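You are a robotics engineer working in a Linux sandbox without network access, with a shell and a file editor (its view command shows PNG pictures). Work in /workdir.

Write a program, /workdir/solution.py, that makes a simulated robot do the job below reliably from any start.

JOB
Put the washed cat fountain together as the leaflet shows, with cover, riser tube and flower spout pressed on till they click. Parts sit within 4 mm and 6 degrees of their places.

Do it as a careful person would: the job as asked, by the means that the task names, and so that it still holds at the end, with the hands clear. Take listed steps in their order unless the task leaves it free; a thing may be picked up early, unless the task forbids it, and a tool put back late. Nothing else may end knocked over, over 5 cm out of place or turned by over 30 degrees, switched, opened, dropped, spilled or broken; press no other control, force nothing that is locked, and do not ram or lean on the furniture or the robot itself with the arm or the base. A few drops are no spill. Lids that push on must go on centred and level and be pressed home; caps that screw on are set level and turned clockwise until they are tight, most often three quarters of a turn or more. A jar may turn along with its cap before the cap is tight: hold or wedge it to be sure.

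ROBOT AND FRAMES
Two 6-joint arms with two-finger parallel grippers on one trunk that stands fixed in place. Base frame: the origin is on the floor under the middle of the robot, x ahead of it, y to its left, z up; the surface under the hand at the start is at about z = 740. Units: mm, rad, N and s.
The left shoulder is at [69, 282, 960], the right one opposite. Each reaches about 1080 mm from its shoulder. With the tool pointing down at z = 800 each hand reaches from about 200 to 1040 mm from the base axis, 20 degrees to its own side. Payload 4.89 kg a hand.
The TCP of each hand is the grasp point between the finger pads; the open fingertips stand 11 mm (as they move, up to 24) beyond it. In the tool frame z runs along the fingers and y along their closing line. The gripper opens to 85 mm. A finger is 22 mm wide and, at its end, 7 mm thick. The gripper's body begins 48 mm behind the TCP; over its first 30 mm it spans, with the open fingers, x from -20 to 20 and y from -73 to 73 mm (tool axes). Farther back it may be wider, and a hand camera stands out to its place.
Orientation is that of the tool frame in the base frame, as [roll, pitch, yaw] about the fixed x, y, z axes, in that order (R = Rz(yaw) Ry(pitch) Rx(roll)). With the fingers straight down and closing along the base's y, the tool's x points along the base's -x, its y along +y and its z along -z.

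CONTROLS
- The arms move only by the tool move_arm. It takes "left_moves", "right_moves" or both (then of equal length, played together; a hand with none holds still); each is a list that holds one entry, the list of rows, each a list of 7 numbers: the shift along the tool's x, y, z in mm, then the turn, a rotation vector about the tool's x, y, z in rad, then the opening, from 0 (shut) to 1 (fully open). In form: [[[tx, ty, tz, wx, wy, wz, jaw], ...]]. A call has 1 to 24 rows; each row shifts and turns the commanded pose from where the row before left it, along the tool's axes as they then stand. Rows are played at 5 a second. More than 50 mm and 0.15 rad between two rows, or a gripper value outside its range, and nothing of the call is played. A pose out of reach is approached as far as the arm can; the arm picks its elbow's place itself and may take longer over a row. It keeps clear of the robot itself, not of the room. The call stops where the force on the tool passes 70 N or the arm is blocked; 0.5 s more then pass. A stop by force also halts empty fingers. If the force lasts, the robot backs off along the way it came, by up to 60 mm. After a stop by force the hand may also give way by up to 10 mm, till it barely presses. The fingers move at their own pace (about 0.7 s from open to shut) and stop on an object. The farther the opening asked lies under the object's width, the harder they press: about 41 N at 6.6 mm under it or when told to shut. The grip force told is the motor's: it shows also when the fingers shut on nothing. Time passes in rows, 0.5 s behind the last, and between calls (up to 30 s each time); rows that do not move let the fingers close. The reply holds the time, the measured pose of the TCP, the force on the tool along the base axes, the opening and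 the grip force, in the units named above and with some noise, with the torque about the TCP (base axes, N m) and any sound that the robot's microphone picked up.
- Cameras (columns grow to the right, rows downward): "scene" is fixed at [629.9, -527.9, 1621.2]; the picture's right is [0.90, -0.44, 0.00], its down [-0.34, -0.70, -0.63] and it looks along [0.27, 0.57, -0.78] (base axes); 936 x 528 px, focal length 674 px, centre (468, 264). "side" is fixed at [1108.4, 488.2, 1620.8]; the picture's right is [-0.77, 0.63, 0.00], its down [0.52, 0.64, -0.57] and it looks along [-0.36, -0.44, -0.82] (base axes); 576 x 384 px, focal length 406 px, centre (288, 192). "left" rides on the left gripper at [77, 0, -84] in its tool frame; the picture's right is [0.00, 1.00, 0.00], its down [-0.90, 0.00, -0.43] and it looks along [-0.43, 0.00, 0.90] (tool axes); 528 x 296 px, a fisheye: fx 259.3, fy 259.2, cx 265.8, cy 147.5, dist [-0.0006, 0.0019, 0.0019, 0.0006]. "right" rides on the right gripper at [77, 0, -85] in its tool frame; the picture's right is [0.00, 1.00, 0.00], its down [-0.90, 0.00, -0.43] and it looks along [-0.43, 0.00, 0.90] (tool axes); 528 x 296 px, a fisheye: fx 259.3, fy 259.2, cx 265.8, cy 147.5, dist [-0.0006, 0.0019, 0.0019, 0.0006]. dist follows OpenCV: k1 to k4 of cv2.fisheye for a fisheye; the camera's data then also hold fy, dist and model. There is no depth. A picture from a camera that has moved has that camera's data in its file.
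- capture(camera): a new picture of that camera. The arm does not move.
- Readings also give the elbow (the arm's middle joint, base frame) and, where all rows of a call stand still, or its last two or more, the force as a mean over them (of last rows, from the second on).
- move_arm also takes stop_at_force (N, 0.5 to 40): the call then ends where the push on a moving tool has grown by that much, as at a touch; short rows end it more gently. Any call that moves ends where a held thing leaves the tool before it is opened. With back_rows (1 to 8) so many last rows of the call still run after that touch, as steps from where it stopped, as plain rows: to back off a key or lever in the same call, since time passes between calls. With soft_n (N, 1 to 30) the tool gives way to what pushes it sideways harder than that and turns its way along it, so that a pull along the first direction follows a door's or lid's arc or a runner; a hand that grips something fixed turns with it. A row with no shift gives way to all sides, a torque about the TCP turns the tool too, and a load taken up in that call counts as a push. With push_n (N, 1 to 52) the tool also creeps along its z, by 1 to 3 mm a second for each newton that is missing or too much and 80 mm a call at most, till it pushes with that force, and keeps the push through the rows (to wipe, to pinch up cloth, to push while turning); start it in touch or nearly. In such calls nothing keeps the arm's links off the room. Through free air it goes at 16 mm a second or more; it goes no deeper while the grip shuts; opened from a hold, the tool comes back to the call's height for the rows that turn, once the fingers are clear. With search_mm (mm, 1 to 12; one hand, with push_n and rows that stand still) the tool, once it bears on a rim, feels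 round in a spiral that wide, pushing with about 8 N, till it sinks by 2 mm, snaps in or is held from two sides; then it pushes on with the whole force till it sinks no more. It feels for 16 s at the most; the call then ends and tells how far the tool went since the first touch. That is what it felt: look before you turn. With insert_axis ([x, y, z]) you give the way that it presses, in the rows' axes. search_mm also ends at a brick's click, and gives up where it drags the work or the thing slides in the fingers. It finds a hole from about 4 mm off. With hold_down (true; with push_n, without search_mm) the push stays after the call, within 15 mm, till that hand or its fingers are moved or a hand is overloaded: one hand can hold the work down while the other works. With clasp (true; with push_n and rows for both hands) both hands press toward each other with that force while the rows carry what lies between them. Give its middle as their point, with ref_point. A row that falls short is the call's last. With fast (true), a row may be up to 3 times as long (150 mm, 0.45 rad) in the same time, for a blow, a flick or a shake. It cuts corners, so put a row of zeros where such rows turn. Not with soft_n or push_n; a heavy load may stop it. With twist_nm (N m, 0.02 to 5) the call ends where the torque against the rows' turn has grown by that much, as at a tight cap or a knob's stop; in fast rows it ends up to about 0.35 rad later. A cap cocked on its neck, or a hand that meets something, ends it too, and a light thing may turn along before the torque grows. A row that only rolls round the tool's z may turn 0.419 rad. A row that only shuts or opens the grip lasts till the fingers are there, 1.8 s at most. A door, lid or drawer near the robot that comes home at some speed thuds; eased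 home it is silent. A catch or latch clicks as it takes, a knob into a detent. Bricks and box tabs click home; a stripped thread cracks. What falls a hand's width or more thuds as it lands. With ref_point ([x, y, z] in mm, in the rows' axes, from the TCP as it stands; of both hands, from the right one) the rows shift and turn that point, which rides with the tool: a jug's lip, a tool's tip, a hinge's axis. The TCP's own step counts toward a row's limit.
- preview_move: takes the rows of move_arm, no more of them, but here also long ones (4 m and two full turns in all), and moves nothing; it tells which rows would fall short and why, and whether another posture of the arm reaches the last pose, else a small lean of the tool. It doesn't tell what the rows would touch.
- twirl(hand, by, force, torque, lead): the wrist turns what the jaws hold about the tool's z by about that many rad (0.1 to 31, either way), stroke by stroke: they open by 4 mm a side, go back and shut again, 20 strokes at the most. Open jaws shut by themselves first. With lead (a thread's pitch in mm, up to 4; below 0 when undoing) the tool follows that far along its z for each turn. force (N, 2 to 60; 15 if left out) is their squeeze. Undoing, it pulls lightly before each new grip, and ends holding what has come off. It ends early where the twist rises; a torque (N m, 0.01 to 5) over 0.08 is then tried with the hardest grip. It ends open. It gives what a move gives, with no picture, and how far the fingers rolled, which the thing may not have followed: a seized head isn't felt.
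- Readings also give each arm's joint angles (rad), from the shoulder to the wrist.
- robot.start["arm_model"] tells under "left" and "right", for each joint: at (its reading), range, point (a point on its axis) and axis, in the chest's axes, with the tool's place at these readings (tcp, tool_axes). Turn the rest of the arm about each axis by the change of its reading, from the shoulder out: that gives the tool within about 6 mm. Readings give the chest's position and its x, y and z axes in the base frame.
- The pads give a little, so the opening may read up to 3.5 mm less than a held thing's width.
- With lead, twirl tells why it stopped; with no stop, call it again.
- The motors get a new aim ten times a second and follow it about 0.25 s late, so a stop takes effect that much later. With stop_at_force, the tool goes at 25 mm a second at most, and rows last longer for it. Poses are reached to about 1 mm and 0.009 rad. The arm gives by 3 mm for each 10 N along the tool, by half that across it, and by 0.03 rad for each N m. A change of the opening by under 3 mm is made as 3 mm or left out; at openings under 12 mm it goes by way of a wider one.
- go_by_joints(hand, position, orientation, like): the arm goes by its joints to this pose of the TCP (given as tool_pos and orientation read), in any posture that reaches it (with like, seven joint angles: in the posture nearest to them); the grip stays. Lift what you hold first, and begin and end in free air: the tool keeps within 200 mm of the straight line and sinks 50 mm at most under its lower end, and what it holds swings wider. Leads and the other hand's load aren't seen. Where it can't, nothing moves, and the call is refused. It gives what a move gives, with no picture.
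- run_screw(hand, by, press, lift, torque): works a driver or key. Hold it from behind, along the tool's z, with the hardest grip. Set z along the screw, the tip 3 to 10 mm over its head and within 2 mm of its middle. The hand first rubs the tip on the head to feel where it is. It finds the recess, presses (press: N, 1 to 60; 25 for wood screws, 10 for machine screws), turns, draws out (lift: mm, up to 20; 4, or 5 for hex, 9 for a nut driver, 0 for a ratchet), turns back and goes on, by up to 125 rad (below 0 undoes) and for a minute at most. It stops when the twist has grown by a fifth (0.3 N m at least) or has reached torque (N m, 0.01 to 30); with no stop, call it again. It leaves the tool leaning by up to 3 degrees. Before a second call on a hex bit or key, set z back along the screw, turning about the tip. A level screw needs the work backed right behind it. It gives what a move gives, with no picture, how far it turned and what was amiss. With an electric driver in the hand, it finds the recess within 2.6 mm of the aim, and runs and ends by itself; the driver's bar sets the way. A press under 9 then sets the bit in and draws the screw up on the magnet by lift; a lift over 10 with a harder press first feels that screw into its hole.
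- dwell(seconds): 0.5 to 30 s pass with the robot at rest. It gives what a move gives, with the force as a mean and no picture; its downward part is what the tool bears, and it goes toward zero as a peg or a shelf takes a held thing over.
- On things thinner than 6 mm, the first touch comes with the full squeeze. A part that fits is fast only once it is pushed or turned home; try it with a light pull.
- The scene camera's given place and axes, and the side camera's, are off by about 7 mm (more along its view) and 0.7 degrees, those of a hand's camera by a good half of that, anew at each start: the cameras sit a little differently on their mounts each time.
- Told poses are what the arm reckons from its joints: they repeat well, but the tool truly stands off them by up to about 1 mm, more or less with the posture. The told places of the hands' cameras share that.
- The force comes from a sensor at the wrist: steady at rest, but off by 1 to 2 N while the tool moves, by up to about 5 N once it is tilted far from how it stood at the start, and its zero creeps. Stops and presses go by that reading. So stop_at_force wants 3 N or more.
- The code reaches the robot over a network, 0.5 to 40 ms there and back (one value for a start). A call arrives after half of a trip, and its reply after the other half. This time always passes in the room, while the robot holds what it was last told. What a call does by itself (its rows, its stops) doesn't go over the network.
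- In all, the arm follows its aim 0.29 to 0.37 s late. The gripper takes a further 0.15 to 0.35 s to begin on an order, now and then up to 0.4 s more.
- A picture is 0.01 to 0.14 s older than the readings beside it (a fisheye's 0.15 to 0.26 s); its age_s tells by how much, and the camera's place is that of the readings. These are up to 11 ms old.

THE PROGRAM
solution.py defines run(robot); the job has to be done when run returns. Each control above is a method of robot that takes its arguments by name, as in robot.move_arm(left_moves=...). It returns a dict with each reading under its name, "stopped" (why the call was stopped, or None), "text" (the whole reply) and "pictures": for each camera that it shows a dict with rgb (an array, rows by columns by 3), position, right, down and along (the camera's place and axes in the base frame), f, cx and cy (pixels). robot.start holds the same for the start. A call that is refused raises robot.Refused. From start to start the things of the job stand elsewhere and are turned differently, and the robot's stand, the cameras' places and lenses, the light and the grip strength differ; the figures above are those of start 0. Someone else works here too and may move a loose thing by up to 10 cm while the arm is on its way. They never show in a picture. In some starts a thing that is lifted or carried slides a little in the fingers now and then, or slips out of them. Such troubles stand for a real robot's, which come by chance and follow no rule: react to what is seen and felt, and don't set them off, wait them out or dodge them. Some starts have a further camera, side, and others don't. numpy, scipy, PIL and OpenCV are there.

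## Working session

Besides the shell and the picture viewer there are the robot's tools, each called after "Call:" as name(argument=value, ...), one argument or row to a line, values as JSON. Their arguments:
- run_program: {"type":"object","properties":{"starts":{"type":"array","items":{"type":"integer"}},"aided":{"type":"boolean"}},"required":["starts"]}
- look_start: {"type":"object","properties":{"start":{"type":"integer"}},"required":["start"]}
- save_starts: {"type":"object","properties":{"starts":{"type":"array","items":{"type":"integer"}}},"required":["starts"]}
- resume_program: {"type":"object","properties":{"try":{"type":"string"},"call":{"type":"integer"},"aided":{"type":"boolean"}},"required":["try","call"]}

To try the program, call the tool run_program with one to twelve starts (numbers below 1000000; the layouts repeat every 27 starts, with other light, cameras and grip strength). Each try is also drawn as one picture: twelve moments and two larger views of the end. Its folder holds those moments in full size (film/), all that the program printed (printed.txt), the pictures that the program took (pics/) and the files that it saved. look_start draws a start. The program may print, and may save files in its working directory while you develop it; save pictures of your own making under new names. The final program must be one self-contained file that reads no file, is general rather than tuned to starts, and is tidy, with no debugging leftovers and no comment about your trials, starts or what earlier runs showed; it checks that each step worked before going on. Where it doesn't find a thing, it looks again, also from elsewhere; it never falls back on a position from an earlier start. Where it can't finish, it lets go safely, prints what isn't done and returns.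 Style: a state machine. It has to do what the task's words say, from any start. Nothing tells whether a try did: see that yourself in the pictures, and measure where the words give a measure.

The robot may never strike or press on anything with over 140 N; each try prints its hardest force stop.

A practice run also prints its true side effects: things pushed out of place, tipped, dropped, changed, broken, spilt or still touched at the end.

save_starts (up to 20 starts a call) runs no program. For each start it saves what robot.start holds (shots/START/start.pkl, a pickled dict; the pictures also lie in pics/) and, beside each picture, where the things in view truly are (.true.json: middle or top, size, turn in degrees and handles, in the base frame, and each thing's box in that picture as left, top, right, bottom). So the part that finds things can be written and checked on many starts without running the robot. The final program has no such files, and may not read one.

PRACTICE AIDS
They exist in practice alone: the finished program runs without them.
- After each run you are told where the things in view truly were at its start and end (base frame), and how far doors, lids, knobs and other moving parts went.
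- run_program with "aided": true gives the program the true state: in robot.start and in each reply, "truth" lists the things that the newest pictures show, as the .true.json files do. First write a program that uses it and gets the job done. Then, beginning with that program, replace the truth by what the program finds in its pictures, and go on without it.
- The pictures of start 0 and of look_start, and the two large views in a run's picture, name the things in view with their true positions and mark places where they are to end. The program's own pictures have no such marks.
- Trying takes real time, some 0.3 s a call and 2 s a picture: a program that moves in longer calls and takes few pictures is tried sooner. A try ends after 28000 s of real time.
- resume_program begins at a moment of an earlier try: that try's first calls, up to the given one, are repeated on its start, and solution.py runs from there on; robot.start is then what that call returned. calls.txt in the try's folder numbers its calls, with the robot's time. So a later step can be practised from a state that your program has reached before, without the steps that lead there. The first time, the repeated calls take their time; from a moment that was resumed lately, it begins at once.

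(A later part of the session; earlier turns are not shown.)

```bash
cd /workdir/dev; cat lib.py; cat t_find.py; cat t_plan.py; cat t_inhand.py; cat lg.sh sum.py; ls ../runs | tail -30
```

```text
import pickle, sys, glob, json, time, os
if os.path.exists('/workdir/v/m.png'): os.remove('/workdir/v/m.png')
for f in sorted(glob.glob('/workdir/dev/p[0-9]*.py')): exec(compile(open(f).read(),f,'exec'))
np.set_printoptions(precision=2,suppress=True,linewidth=160)
def overlay(view,shape,pose,half=None,sc=4,things=(),size=360,draw=True):
    c=view.project(pose.apply(shape.middle)); 
    if half is None: half=1.15*shape.radius*view.focal[0]/np.linalg.norm(view.pose.p-pose.apply(shape.middle))
    sc=size/2/half
    M=np.array([[sc,0,size/2-sc*c[0]],[0,sc,size/2-sc*c[1]]])
    im=cv2.warpAffine((255*(view.rgb/255)**0.75).astype(np.uint8),M,(size,size),flags=cv2.INTER_CUBIC)[...,::-1].copy()
    if draw:
        o=Outline(shape,pose,view,things)
        if len(o.points):
            px,n=o.in_picture(pose)
            for p,ct in zip(px*sc+M[:,2],o.contrasts): cv2.circle(im,tuple(int(round(v*8)) for v in p),8,(0,0,255) if ct else (255,255,0),-1,cv2.LINE_AA,3)
    return im
def grid(ims,cols,out='/workdir/v/m.png'):
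    h=max(i.shape[0] for i in ims); w=max(i.shape[1] for i in ims)
    M=np.zeros((-(-len(ims)//cols)*h,cols*w,3),np.uint8)
    for k,i in enumerate(ims): M[k//cols*h:k//cols*h+i.shape[0],k%cols*w:k%cols*w+i.shape[1]]=i
    cv2.imwrite(out,M)
SH={'fountain basin':BASIN,'fountain pump':PUMP,'pump impeller':IMPELLER,'impeller cover':COVER,'riser tube':TUBE,'drinking dish':DISH,'carbon filter ring':RING,'flower spout':FLOWER}; TN={v:k for k,v in SH.items()}
def hand_spheres(w): return np.vstack([finger_spheres(w),PALM_SPHERES])
def load_survey(s,fixed=False):
    st,log,T=pickle.load(open(f'/workdir/data/survey{s}.pkl','rb'))
    M={c:Mount() for c in ('left','right','scene','side')}
    vs=[View(p,M[c],carried(hand_spheres(85),np.array([o[c+'_tool_pos']]),Rotation.from_euler('xyz',o[c+'_orientation']).as_matrix()[None])[0]) if c in('left','right') else View(p,M[c]) for c,p,o in log if fixed or c in('left','right')]
    return vs,T,M
def load_run(folder):
    d=pickle.load(open(f'/workdir/runs/{folder}/dbg.pkl','rb')); M={s:Mount() for s in d['mounts']}
    for s in M: M[s].error=d['mounts'][s]
    vs=[]
    for n,v in enumerate(d['views']):
        p,R=v['told']
        pic=dict(rgb=v['rgb'],position=p,right=R[:,0],down=R[:,1],along=R[:,2],f=v['focal'][0],fy=v['focal'][1],cx=v['centre'][0]+.5,cy=v['centre'][1]+.5,dist=v['fisheye'],model='fisheye')
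        ld=v['load'] and (PN[v['load'][0]].shape,Pose(*v['load'][1:]))
        w=View(pic,M[v['side']],v['blockers'],ld); w.n=n; w.truth=v['truth']; w.state=v['state']; w.tool=Pose(*v['tool']); w.width=v['width']; w.loadname=v['load'] and v['load'][0]; vs.append(w)
    return vs,d
PN={p.name:p for p in SH.values()}
exec(open('/workdir/dev/lib.py').read())
for s in (map(int,sys.argv[1:]) if len(sys.argv)>1 else range(27)):
    vs,T,M=load_survey(s); t0=time.time()
    b=T['drying board']; B=Pose([*b['centre'][:2],740],turn(Z,b['yaw']))
    for c in ('left','right'):
        for it in range(2): fit(BOARD,B,[v for v in vs if v.mount is M[c]],[.1,.1,.1,.01,.01,.3],mount=M[c],reaches=(8,4,3))
    w=World(); w.board=find_board(vs).pose; w.leaflet=find_leaflet(vs,w.board).pose; out=[]
    for part in PLAINEST_FIRST:
        m=locate(part,vs,w); t=T[TN[part]]; w.poses[part]=m.pose
        err=np.linalg.norm(m.pose.apply(part.shape.middle)[:2]-t['centre'][:2]); dy=wrap(m.pose.yaw-t['yaw'],part.period) if part.period and not t['tilt'] else 0
        out.append('%s %.0f e%.0f%s'%(part.name[:3],m.score*100,err,'!!' if err>6 else '?' if abs(m.pose.tilt-t['tilt'])>20 else 'y%.0f'%dy if abs(dy)>6 else ''))
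    print(s,' '.join(out),'t%.0f'%(time.time()-t0),flush=True)
exec(open('/workdir/dev/lib.py').read())
class R0: pass
def truth_world(s):
    st,log,T=pickle.load(open(f'/workdir/data/survey{s}.pkl','rb'))
    w=World(); b=T['drying board']; w.board=Pose([*b['centre'][:2],740],turn(Z,b['yaw']))
    t=T.get('cat fountain leaflet'); 
    w.leaflet=Pose(np.array(t['centre'])+turn(Z,t['yaw'])@[0,-20,0],turn(Z,t['yaw'])@turn(X,60)) if t else w.board@resting(LEAFLET,turn(X,60),(0,262),0)
    vs,_,M=load_survey(s)
    for part in PLAINEST_FIRST:
        t=T[TN[part]]; c=np.array(t['centre'])
        if t['tilt']>20:
            for cc in ('left','right'):
                for it in range(2): fit(BOARD,w.board,[v for v in vs if v.mount is M[cc]],[.1,.1,.1,.01,.01,.3],mount=M[cc],reaches=(8,4,3))
            w.poses[part]=resting(part.shape,examine(part,c[:2],6,vs,w).pose.R,c[:2],float(w.floor(c[:2])))
        else: w.poses[part]=Pose([*c[:2],749.6 if t['foot_top_z'][0]>745 else 740],turn(Z,t['yaw']))
    r=R0(); r.start=st
    return w,[Hand(r,'left'),Hand(r,'right')]
if __name__=='__main__':
  for s in map(int,sys.argv[1:]):
    w,hands=truth_world(s); out=[]; t0=time.time()
    for part in LEAFLET_ORDER:
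        seat=w.seat(part); pl=plan_move(part,[seat.shifted(part.drop*Z)],hands,w)
        if pl:
            st,_=grasp_stances(w.poses[part],pl.grasp)
            out.append('%s %s%.0f/%.0f d%.0f c%.1f'%(part.name[:3],pl.hand.side[0],st[4],pl.place[4],pl.grasp[4],pl.cost) if pl.cost>1.5 else '.')
        else:
            pl=plan_regrasp(part,hands,w); out.append(part.name[:3]+' NONE')
            if pl: st,_=grasp_stances(w.poses[part],pl.grasp); out.append('stage %s %s -> %s tilt %.0f c%.1f'%(pl.hand.side,st.round(),pl.place.round(),pl.goal.tilt,pl.cost))
        w.poses[part]=seat
    print(s,' | '.join(out),'t%.0f'%(time.time()-t0),flush=True)
exec(open('/workdir/dev/lib.py').read())
def err(part,pose,t):
    h=pose.apply(part.shape.hull); return (h.min(0)+h.max(0))/2-t['centre']
class H(Hand):
    def __init__(s): pass
_fit=fit; last=[]
def fit(*a,**k):
    m=_fit(*a,**k); last.append(m); return m
np.set_printoptions(precision=1)
for r in sys.argv[1:]:
    vs,d=load_run(r)
    for v in [v for v in vs if v.loadname and v.state=='carry'][1::2]:
        h=H(); h.pose=v.tool; part=PN[v.loadname]; h.load=Load(part,v.tool.inverse()@v.load[1],v.width); t=v.truth[TN[part]]
        out=[]
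        for dz in (0,5):
            h.load.pose=v.tool.inverse()@v.load[1].shifted(dz*Z); ok=h.measure_load(v)
            out.append('%s %.2f/%.2f %.0f/%.0f'%(err(part,v.tool@h.load.pose,t),last[-2].score,last[-1].score,last[-2].evidence,last[-1].evidence))
        print(r[4:],part.name[:4],err(part,v.load[1],t),' | '.join(out))
#!/bin/bash
# lg.sh run_start 'from regex' n [width] : log lines without plain moves
sed -n "/$2/,\$p" /workdir/runs/$1/log.txt | grep -v '^      move t=[0-9.]* [0-9]* {} .*\[\]$' | head -$3 | cut -c1-${4:-170}
import sys,glob,re
for f in sorted(glob.glob(f'/workdir/runs/{sys.argv[1]}_*/log.txt'),key=lambda f:int(re.findall(r'start(\d+)',f)[0])):
    L=open(f).read().split('\n'); print(f.split('/')[3],L[-2][:60])
    for i,l in enumerate(L):
        if l.startswith('!!') and 'put together' not in l: print('   ',i+1,l[:110])
        elif 'LOSE' in l or 'REGRASP' in l or 'since the first' in l: print('   ',i+1,re.sub(r'.*since the first touch','search',l.strip())[:70])
010_start17
010_start18
010_start19
010_start20
010_start21
010_start22
010_start23
011_start24
011_start25
011_start26
012_start3
013_start3
014_start1
014_start3
014_start4
014_start6
015_start0
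015_start1
015_start2
015_start3
015_start4
015_start6
016_start0
016_start1
016_start2
016_start22
016_start26
016_start4
016_start6
016_start7
```

```bash
cd /workdir/dev; grep -n -A14 '^INSERT' ../runs/016_start0/log.txt | grep -v examine | cut -c1-230 | head -120
```

```text
57:INSERT [pump] t=101 real 150 left [737.5  47.1 856.2 -93.3  -0.2]
58-      move t=104.0 3 {} p [736.6  47.6 855.6] F [-0.7  0.7 -0.8] w 35.9 []
59-      move t=107.9 16 {'stop_at_force': 4.0} p [736.9  46.8 795.7] F [0.1 0.  0.3] w 35.9 ['stopped in row 16 (left hand): the force on the tool changed']
60-      move t=109.8 6 {'push_n': 7.2} p [737.   46.9 795.6] F [-1.5  1.   5.9] w 35.9 []
61-      move t=114.8 6 {'push_n': 9.2, 'search_mm': 5} p [735.2  47.8 795.8] F [-0.4  1.   0.9] w 35.9 ['the left tool went since the first touch: [-1.8, 0.9, 0.0]', 'stopped in row 6 (left hand): it sank and bears again, or is h
62-!! insert: the pump stays 5 mm over its place
63-RECOVER [pump] t=115 real 177 left [735.2  47.8 795.8 -93.1   1.2]
64-      move t=116.7 6 {} p [735.8  47.5 905.9] F [-0.6  0.4 -1.3] w 35.9 []
65-CARRY [pump] t=117 real 181 left [735.8  47.5 905.9 -93.1   1. ]
66-      move t=118.4 5 {} p [684.2  50.3 859.1] F [ 0.1  0.3 -0.7] w 35.9 []
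67-      move t=120.0 4 {} p [736.6  46.9 857.5] F [-0.4  0.2 -0.7] w 35.9 []
68-    in hand True shift [ 0.9 -0.1  3.3] turn [0.  1.1 0.3] ERR [0.7 1.9 0.4] tilt 2 dyaw 0
70:INSERT [pump] t=120 real 189 left [736.6  46.9 857.5 -92.6   0.6]
71-      move t=122.8 3 {} p [736.4  47.1 857.5] F [-0.8  0.8 -1.5] w 35.9 []
72-      move t=126.4 15 {'stop_at_force': 4.0} p [736.2  48.2 801.2] F [-1.1 -0.7 -1.5] w 35.9 ['stopped in row 15 (left hand): the force on the tool changed']
73-      move t=128.3 6 {'push_n': 6.5} p [736.   48.3 795.1] F [-2.3  0.5  5.4] w 35.9 []
74-      move t=130.2 6 {'push_n': 12.5} p [736.1  48.3 795. ] F [-3.5  1.4 11. ] w 35.9 []
75-      move t=131.8 5 {'push_n': 1.0} p [736.1  48.1 795.2] F [-0.6 -0.5  0.5] w 35.9 []
76-      move t=133.5 2 {} p [736.   48.1 795.1] F [-0.5 -0.2 -0.1] w 44.8 []
77-      move t=135.0 4 {} p [736.6  48.  845.6] F [ 0.3  0.8 -0.8] w 44.8 []
78-VERIFY [pump] t=135 real 215 left [736.6  48.  845.6 -92.1   2. ]
81-CONFIRM [pump] t=135 real 217 left [736.6  48.  845.6 -92.1   2. ]
82-CHOOSE [impeller] t=135 real 217 left [736.6  48.  845.6 -92.1   2. ]
83-    plan left grasp [ 25.   17.  225.    0.    7.5] pick [ 750.7  376.6  790.3 -106.8   -0. ] cost 0.2 
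84-APPROACH [impeller] t=135 real 220 left [736.6  48.  845.6 -92.1   2. ]
--
102:INSERT [impeller] t=159 real 254 left [ 736.2   46.8  864.5 -105.4    0.5]
103-      move t=162.1 3 {} p [736.7  47.9 865.6] F [-0.1  0.  -0.3] w 16.7 []
104-      move t=165.1 15 {'stop_at_force': 4.0} p [735.9  47.7 822.3] F [ 0.2  0.3 -0.7] w 16.7 ['stopped in row 12 (left hand): the force on the tool changed']
105-      move t=167.0 6 {'push_n': 7.7} p [736.8  47.1 808.2] F [-2.1  0.6 10.2] w 16.7 []
106-      move t=169.3 2 {} p [736.7  47.2 808.4] F [-0.7  0.6  0.2] w 25.6 []
107-      move t=170.8 4 {} p [736.2  47.5 853.1] F [-0.7 -0.2 -0.3] w 25.6 []
108-VERIFY [impeller] t=171 real 271 left [ 736.2   47.5  853.1 -105.4    0.4]
111-CONFIRM [impeller] t=171 real 272 left [ 736.2   47.5  853.1 -105.4    0.4]
112-CHOOSE [cover] t=171 real 272 left [ 736.2   47.5  853.1 -105.4    0.4]
113-    plan left grasp [  9.   31.6 255.    0.    6. ] pick [ 875.3  216.6  775.  -105.     0. ] cost 1.1 
114-APPROACH [cover] t=171 real 274 left [ 736.2   47.5  853.1 -105.4    0.4]
115-      move t=175.4 8 {} p [874.7 217.4 854.8] F [-0.3  0.5 -0.6] w 44.5 []
--
132:INSERT [cover] t=192 real 304 left [ 736.2   46.7  849.4 -105.4    0.2]
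133-      move t=194.7 3 {} p [736.1  46.4 849.3] F [-0.1  0.1 -0.2] w 31.9 []
134-      move t=197.7 11 {'stop_at_force': 4.0} p [735.2  46.5 809.4] F [ 0.2 -0.3  1.6] w 31.9 ['stopped in row 11 (left hand): the force on the tool changed']
135-      move t=199.6 6 {'push_n': 7.8} p [735.   46.7 809.2] F [ 0.9 -0.6  7.5] w 31.9 []
136-      move t=201.5 6 {'push_n': 13.8} p [735.5  46.4 808.8] F [-0.4 -0.8 13.7] w 31.9 []
137-      move t=203.2 5 {'push_n': 1.3} p [735.2  46.9 809.2] F [ 1.  -0.9  2.2] w 31.9 []
138-      move t=204.4 2 {} p [734.2  47.3 808.1] F [-0.3 -1.1 -0.7] w 40.9 []
139-      move t=205.9 4 {} p [734.2  46.9 869.6] F [-0.1 -0.3 -0.8] w 40.9 []
140-VERIFY [cover] t=206 real 332 left [ 734.2   46.9  869.6 -105.4   -1.3]
143-CONFIRM [cover] t=206 real 334 left [ 734.2   46.9  869.6 -105.4   -1.3]
144-PRESS [cover] t=206 real 334 left [ 734.2   46.9  869.6 -105.4   -1.3]
145-      move t=207.5 3 {} p [735.1  46.6 874.8] F [-0.1 -0.1 -0.2] w 0.0 []
146-      move t=208.8 3 {} p [734.1  46.9 838.8] F [-0.5  0.  -0.4] w 0.0 []
--
176:INSERT [riser tube] t=243 real 395 left [ 730.1   29.   859.4 -107.7  -67.7]
177-      move t=244.9 3 {} p [730.5  27.6 859.4] F [-0.3 -0.9  0.8] w 15.6 []
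178-      move t=246.8 7 {'stop_at_force': 4.0} p [730.6  27.6 842. ] F [-0.4 -0.9  1.5] w 15.6 ['stopped in row 6 (left hand): the force on the tool changed ']
179-      move t=248.6 6 {'push_n': 8.8} p [730.5  27.3 835.1] F [-0.1 -0.8  3.9] w 15.6 []
180-      move t=250.5 6 {'push_n': 14.8} p [730.5  27.1 834.8] F [-0.6 -1.2 14.1] w 15.6 []
181-      move t=252.2 5 {'push_n': 2.3} p [730.7  27.3 835.2] F [-0.2 -0.7  2.5] w 15.6 []
182-      move t=253.7 2 {} p [730.7  27.3 835.3] F [-0.1 -0.9  1.6] w 24.3 []
183-      move t=255.2 4 {} p [730.7  27.4 915.5] F [-0.3 -1.   1.5] w 24.3 []
184-VERIFY [riser tube] t=255 real 418 left [ 730.7   27.4  915.5 -107.8  -67.2]
187-CONFIRM [riser tube] t=255 real 419 left [ 730.7   27.4  915.5 -107.8  -67.2]
188-PRESS [riser tube] t=255 real 419 left [ 730.7   27.4  915.5 -107.8  -67.2]
189-      move t=258.3 11 {} p [737.1  46.8 924.3] F [-0.5  0.  -0.1] w 0.0 []
190-      move t=259.6 3 {} p [736.2  47.  887.7] F [ 0.2 -0.1 -0.4] w 0.0 []
--
221:INSERT [dish] t=295 real 479 right [737.1  46.9 909.1   0.2   0.3]
222-      move t=296.5 3 {} p [736.7  49.1 909. ] F [ 0.3  0.5 -0.6] w 30.0 []
223-      move t=300.6 17 {'stop_at_force': 4.0} p [736.6  49.2 841.4] F [ 0.   0.1 -0.7] w 30.0 ['stopped in row 17 (right hand): the force on the tool change']
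224-      move t=302.5 6 {'push_n': 7.4} p [736.7  48.8 838.9] F [-2.7 -3.   6.5] w 30.0 []
225-      move t=304.4 6 {'push_n': 13.4} p [736.8  48.9 838.9] F [-4.4 -3.9 12.9] w 30.0 []
226-      move t=306.1 5 {'push_n': 1.0} p [736.8  49.  839. ] F [-1.1 -2.1  0. ] w 30.0 []
227-      move t=308.8 2 {} p [736.8  49.  838.9] F [ 1.1  0.9 -0.1] w 39.1 []
228-      move t=310.3 4 {} p [736.7  49.5 895.8] F [ 0.4  0.3 -0.9] w 39.1 []
229-VERIFY [dish] t=310 real 516 right [736.7  49.5 895.8   0.2   0.1]
232-CONFIRM [dish] t=310 real 517 right [736.7  49.5 895.8   0.2   0.1]
233-CHOOSE [filter ring] t=310 real 517 right [736.7  49.5 895.8   0.2   0.1]
234-    plan left grasp [ 9.5 57.2  0.  15.   4.5] pick [937.1  99.9 771.9   0.   15.2] cost 1.8 
235-APPROACH [filter ring] t=310 real 519 right [736.7  49.5 895.8   0.2   0.1]
--
254:INSERT [filter ring] t=337 real 552 left [732.1  48.9 892.9  -0.4  15.2]
255-      move t=338.6 3 {} p [732.5  49.  893.1] F [ 0.4 -0.4 -0.7] w 56.0 []
256-      move t=342.9 17 {'stop_at_force': 4.0} p [733.1  48.8 823.8] F [ 1.1 -0.6  1.3] w 56.0 ['stopped in row 17 (left hand): the force on the tool changed']
257-      move t=344.7 6 {'push_n': 13.3} p [733.1  48.8 823.4] F [-1.8  0.8 14. ] w 56.0 []
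258-      move t=346.4 5 {'push_n': 1.0} p [733.2  48.8 823.8] F [ 1.2 -0.6  1.5] w 56.0 []
259-      move t=347.7 2 {} p [733.2  48.8 823.7] F [ 0.7 -0.4  0.5] w 65.9 []
260-      move t=349.2 4 {} p [733.2  48.7 879.8] F [-0.3 -0.7 -0.3] w 65.9 []
261-VERIFY [filter ring] t=349 real 583 left [733.2  48.7 879.8  -0.4  13.5]
264-CONFIRM [filter ring] t=349 real 585 left [733.2  48.7 879.8  -0.4  13.5]
265-CHOOSE [flower spout] t=349 real 585 left [733.2  48.7 879.8  -0.4  13.5]
266-    plan left grasp [ 13.4  47.6 300.    7.5   7.5] pick [953.6 346.9 776.1 -10.8   7.6] cost 0.1 
267-APPROACH [flower spout] t=349 real 586 left [733.2  48.7 879.8  -0.4  13.5]
268-      move t=354.4 15 {} p [952.9 347.2 858.2] F [ 0.  -0.6 -0.7] w 61.2 []
```

```bash
cd /workdir/runs; for s in 0 1 4 6 7 22 26; do echo "== $s"; awk '/^VERIFY \[cover|^CARRY \[riser/{p=1} /^INSERT|^CONFIRM/{p=0} p' 016_start$s/log.txt | grep -v ' move ' | cut -c1-150 | sed 's/tilt [0-9.]* yaw [-0-9]* ERR/ERR/; s/t=[0-9]* real [0-9]*//' | tail -7; done
```

```text
== 0
VERIFY [cover]  left [ 734.    46.9  874.7 -105.4   -0.3]
    examine [31] basin 0.99 seen 0.90 at [736.   46.9 749.3] ERR [ 0.2  1.5 -0.7] tilt 0
    examine [31] cover 0.92 seen 1.00 at [735.9  47.3 781.1] ERR [-0.1  1.3 -1.2] tilt 0
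CARRY [riser tube]  left [751.4 198.7 857.  -90.   22.3]
    in hand True shift [0.3 0.2 0. ] turn [0.2 0.1 0.4] ERR [ 0.2 -0.8  1.2] tilt 0
    examine [34, 35] basin 0.90 seen 0.45 at [736.2  46.5 749.8] ERR [ 0.5  0.4 -0.2] tilt 0
    examine [34, 35] cover 0.91 seen 0.28 at [736.3  46.1 781.5] ERR [ 0.3  0.1 -0.9] tilt 0
== 1
VERIFY [cover]  left [726.9 -70.  875.4 -29.7  -0.1]
    examine [29] basin 0.97 seen 0.90 at [727.5 -70.3 749.7] ERR [-0.5  0.1 -0.3] tilt 0
    examine [29] cover 0.95 seen 1.00 at [727.6 -70.1 781.7] ERR [-0.4 -0.1 -0.6] tilt 0
CARRY [riser tube]  left [829.5 246.8 874.5 -29.8  -0.1]
    in hand True shift [-4.3  0.4  7.2] turn [ 0.  -2.8  0. ] ERR [ 2.5 -0.8 -8.1] tilt 0
    examine [32, 33] basin 0.97 seen 0.77 at [727.7 -70.4 749.8] ERR [-0.4 -0.  -0.2] tilt 0
    examine [32, 33] cover 0.94 seen 0.93 at [727.7 -70.1 782.1] ERR [-0.3 -0.1 -0.2] tilt 0
== 4
VERIFY [cover]  left [ 715.5 -142.   875.3  -29.8    0.1]
    examine [29] basin 0.90 seen 0.90 at [ 715.6 -142.8  749.9] ERR [ 0.7  0.4 -0.1] tilt 0
    examine [29] cover 0.89 seen 1.00 at [ 715.5 -142.9  781.7] ERR [-0.5  0.1 -0.6] tilt 0
CARRY [riser tube]  right [745.5 166.9 857.2 -20.2  22.3]
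    in hand True shift [ 0.1  0.1 -0.3] turn [-0.2 -0.1 -0.4] ERR [ 0.6 -0.8  0.3] tilt 0
    examine [35, 36] basin 0.87 seen 0.44 at [ 716.5 -143.3  750.2] ERR [ 1.2 -0.7  0.2] tilt 0
    examine [35, 36] cover 0.50 seen 0.24 at [ 716.9 -143.9  781.9] ERR [ 0.9 -0.9 -0.5] tilt 0
== 6
    in hand True shift [-1.7 -0.2 -2.2] turn [ 0.  -2.2  0.1] ERR [-0.3  3.2  3.1] tilt 4
    examine [42, 43] basin 0.67 seen 0.39 at [743.7  29.4 749.5] ERR [-0.5  1.8 -0.4] tilt 0
    examine [42, 43] cover 0.79 seen 0.25 at [744.6  26.6 780.5] ERR [ 0.6 -0.4 -1.8] tilt 0
CARRY [riser tube]  left [734.6  43.2 916.  101.7 -75.9]
    in hand True shift [-0.1 -0.  -0.7] turn [ 0.  -1.3  0.1] ERR [-1.3  2.7  3.1] tilt 3
    examine [44, 45] basin 0.69 seen 0.37 at [743.7  29.6 749.7] ERR [-0.6  2.1 -0.3] tilt 0
    examine [44, 45] cover 0.67 seen 0.28 at [744.4  26.5 780.5] ERR [ 0.4 -0.5 -1.9] tilt 0
== 7
VERIFY [cover]  left [ 804.7  -10.8  875.5 -105.2   -0.2]
    examine [32] basin 0.98 seen 0.90 at [804.8 -10.3 749.6] ERR [ 0.6  0.2 -0.4] tilt 0
    examine [32] cover 0.94 seen 1.00 at [805.2 -10.4 781.6] ERR [ 1.2  0.6 -0.8] tilt 0
CARRY [riser tube]  left [800.  207.7 857.3 -20.3 -21.8]
    in hand True shift [-1.3 -0.1  0.8] turn [ 0.1 -1.7 -0.3] ERR [1.3 0.6 1.4] tilt 1
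    examine [37, 38] basin 0.69 seen 0.76 at [807.3 -13.8 750.4] ERR [ 3.1 -3.6  0.4] tilt 0
    examine [37, 38] cover 0.78 seen 0.63 at [805.4 -10.3 782.3] ERR [ 1.3  0.7 -0.1] tilt 0
== 22
VERIFY [cover]  right [874.   -3.2 867.5   0.    6. ]
    examine [28] basin 0.92 seen 0.91 at [875.   -2.6 750. ] ERR [-0.7  0.6  0. ] tilt 0
    examine [28] cover 0.86 seen 1.00 at [875.9  -2.9 781.2] ERR [-0.1  0.1 -1.2] tilt 0
CARRY [riser tube]  left [ 723.  -101.5  861.5   26.7   15. ]
    in hand True shift [ 0.7 -0.1  0.9] turn [-0.1  1.2 -0.3] ERR [0.7 1.7 1.3] tilt 1
    examine [34, 35] basin 0.87 seen 0.40 at [876.1  -2.1 750.1] ERR [0.2 1.1 0.1] tilt 0
    examine [34, 35] cover 0.59 seen 0.29 at [876.8  -2.5 781.1] ERR [ 0.8  0.5 -1.2] tilt 0
== 26
VERIFY [cover]  left [779.1  77.4 875.  -15.3  -0.1]
    examine [29] basin 0.90 seen 0.90 at [779.   77.5 749.5] ERR [-0.4  0.5 -0.5] tilt 0
    examine [29] cover 0.90 seen 1.00 at [778.8  77.6 781. ] ERR [-0.2 -0.4 -1.3] tilt 0
CARRY [riser tube]  left [823.5 363.1 856.8  96.6 -37.5]
    in hand True shift [ 0.1 -0.  -0.4] turn [ 0.1 -0.1 -0.1] ERR [-0.2 -1.4 -0.8] tilt 1
    examine [32, 33] basin 0.56 seen 0.71 at [778.7  77.3 749.5] ERR [-0.2  0.6 -0.5] tilt 0
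    examine [32, 33] cover 0.89 seen 1.00 at [778.4  77.2 781.7] ERR [-0.6 -0.9 -0.7] tilt 0
```

```bash
cd /workdir/runs; grep -h -B2 "search_mm" 01[2-6]_*/log.txt | cut -c1-330 | sed 's/      move //' | head -40; grep -l "left the" 01[2-6]_*/log.txt; grep -h "left the tool" 01[2-6]_*/log.txt | cut -c1-300
```

```text
t=103.1 16 {'stop_at_force': 4.0} p [728.3 -68.2 794.6] F [0.6 0.5 0.3] w 36.1 ['stopped in row 16 (left hand): the force on the tool changed']
t=104.9 6 {'push_n': 7.1} p [728.3 -68.4 794.5] F [-1.3  1.4  7.4] w 36.1 []
t=109.6 6 {'push_n': 9.1, 'search_mm': 5} p [728.1 -69.5 787. ] F [0.2 0.2 1.1] w 36.1 ['the left tool went since the first touch: [-0.3, -1.2, -7.7]', 'stopped in row 6 (left hand): it sank and bears again, or is held from two sides; the commanded pose is now the measured one']
--
t=119.2 16 {'stop_at_force': 4.0} p [ 716.2 -143.1  795.1] F [-0.6  0.   1. ] w 44.1 ['stopped in row 16 (right hand): the force on the tool change']
t=121.1 6 {'push_n': 7.1} p [ 716.1 -143.2  795. ] F [-2.7 -0.8  6.9] w 44.1 []
t=123.4 6 {'push_n': 9.1, 'search_mm': 5} p [ 716.1 -143.7  788.3] F [-0.7 -0.2  1.1] w 44.1 ['the right tool went since the first touch: [-0.1, -0.2, -6.6]', 'stopped in row 6 (right hand): it sank and bears again, or is held from two sides; the commanded pose is now the measured one']
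--
t=107.9 16 {'stop_at_force': 4.0} p [736.9  46.8 795.7] F [0.1 0.  0.3] w 35.9 ['stopped in row 16 (left hand): the force on the tool changed']
t=109.8 6 {'push_n': 7.2} p [737.   46.9 795.6] F [-1.5  1.   5.9] w 35.9 []
t=114.8 6 {'push_n': 9.2, 'search_mm': 5} p [735.2  47.8 795.8] F [-0.4  1.   0.9] w 35.9 ['the left tool went since the first touch: [-1.8, 0.9, 0.0]', 'stopped in row 6 (left hand): it sank and bears again, or is held from two sides; the commanded pose is now the measured one']
--
t=318.6 17 {'stop_at_force': 4.0} p [873.9  -4.1 845.4] F [ 0.3  0.9 -0.8] w 29.2 ['stopped in row 16 (left hand): the force on the tool changed']
t=320.4 6 {'push_n': 7.7} p [873.1  -3.  841.7] F [-4.5  5.   6.2] w 29.2 []
t=327.0 6 {'push_n': 9.7, 'search_mm': 5} p [874.5  -4.9 835. ] F [0.2 2.2 1.9] w 29.6 ['the left tool went since the first touch: [1.3, -2.1, -7.0]', 'stopped in row 6 (left hand): it sank and bears again, or is held from two sides; the commanded pose is now the measured one']
--
t=154.0 14 {'stop_at_force': 4.0} p [754.6  17.  823.8] F [-0.1 -1.2  3. ] w 16.6 ['stopped in row 11 (right hand): the force on the tool change']
t=155.8 6 {'push_n': 11.6} p [754.2  17.1 815.7] F [-1.2  1.3  5. ] w 16.6 []
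t=173.6 6 {'push_n': 13.6, 'search_mm': 5} p [753.8  14.8 809. ] F [ 1.1  2.1 10.5] w 16.6 ['the right tool went since the first touch: [-0.5, -2.5, -2.6]']
--
t=295.8 7 {'stop_at_force': 4.0} p [741.1  47.8 841.9] F [-2.7 -0.4 -1. ] w 15.7 ['stopped in row 6 (left hand): the force on the tool changed ']
t=297.6 6 {'push_n': 7.0} p [741.   48.5 840.5] F [-3.1  0.9  6.9] w 15.7 []
t=300.2 6 {'push_n': 9.0, 'search_mm': 5} p [740.8  48.7 833.9] F [-2.1  0.6  0.6] w 15.7 ['the left tool went since the first touch: [-0.1, -0.1, -6.6]', 'stopped in row 6 (left hand): it sank and bears again, or is held from two sides; the commanded pose is now the measured one']
--
t=308.5 7 {'stop_at_force': 4.0} p [740.6  47.2 841.9] F [-2.1  0.8 -0.4] w 15.7 ['stopped in row 6 (left hand): the force on the tool changed ']
t=310.3 6 {'push_n': 6.8} p [740.7  48.1 834.9] F [-2.1  0.6 -0.5] w 15.7 []
t=327.6 6 {'push_n': 8.8, 'search_mm': 5} p [739.4  43.9 833.7] F [0. 2. 7.] w 15.7 ['the left tool went since the first touch: [-1.2, -4.5, -0.2]']
--
t=335.8 7 {'stop_at_force': 4.0} p [740.8  46.  843.3] F [-2.5  0.3 -0.8] w 15.7 ['stopped in row 6 (left hand): the force on the tool changed ']
t=337.6 6 {'push_n': 6.6} p [740.9  46.4 834.8] F [-3.7  1.8  7.1] w 15.7 []
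t=354.5 6 {'push_n': 8.6, 'search_mm': 5} p [735.6  44.8 836.1] F [ 4.5  1.9 10.1] w 15.7 ['the left tool went since the first touch: [-5.3, -1.5, 1.4]']
014_start6/log.txt
015_start0/log.txt
016_start2/log.txt
016_start7/log.txt
      move t=108.9 5 {} p [731.7 216.5 862.5] F [ 0.   0.4 -0.2] w 25.0 ['stopped in row 5 (left hand): the held thing left the tool; the commanded pose is now the measured one']
      move t=99.1 5 {} p [695.1 229.3 862.5] F [-0.3  0.7 -0.5] w 25.3 ['stopped in row 4 (left hand): the held thing left the tool; the commanded pose is now the measured one']
      move t=114.3 5 {} p [758.4  66.5 861.7] F [ 0.4  0.2 -0.4] w 32.6 ['stopped in row 5 (right hand): the held thing left the tool; the commanded pose is now the measured one']
      move t=108.4 5 {} p [777.9 167.  862. ] F [-0.4  0.  -0.8] w 0.0 ['stopped in row 5 (left hand): the held thing left the tool; the commanded pose is now the measured one']
```

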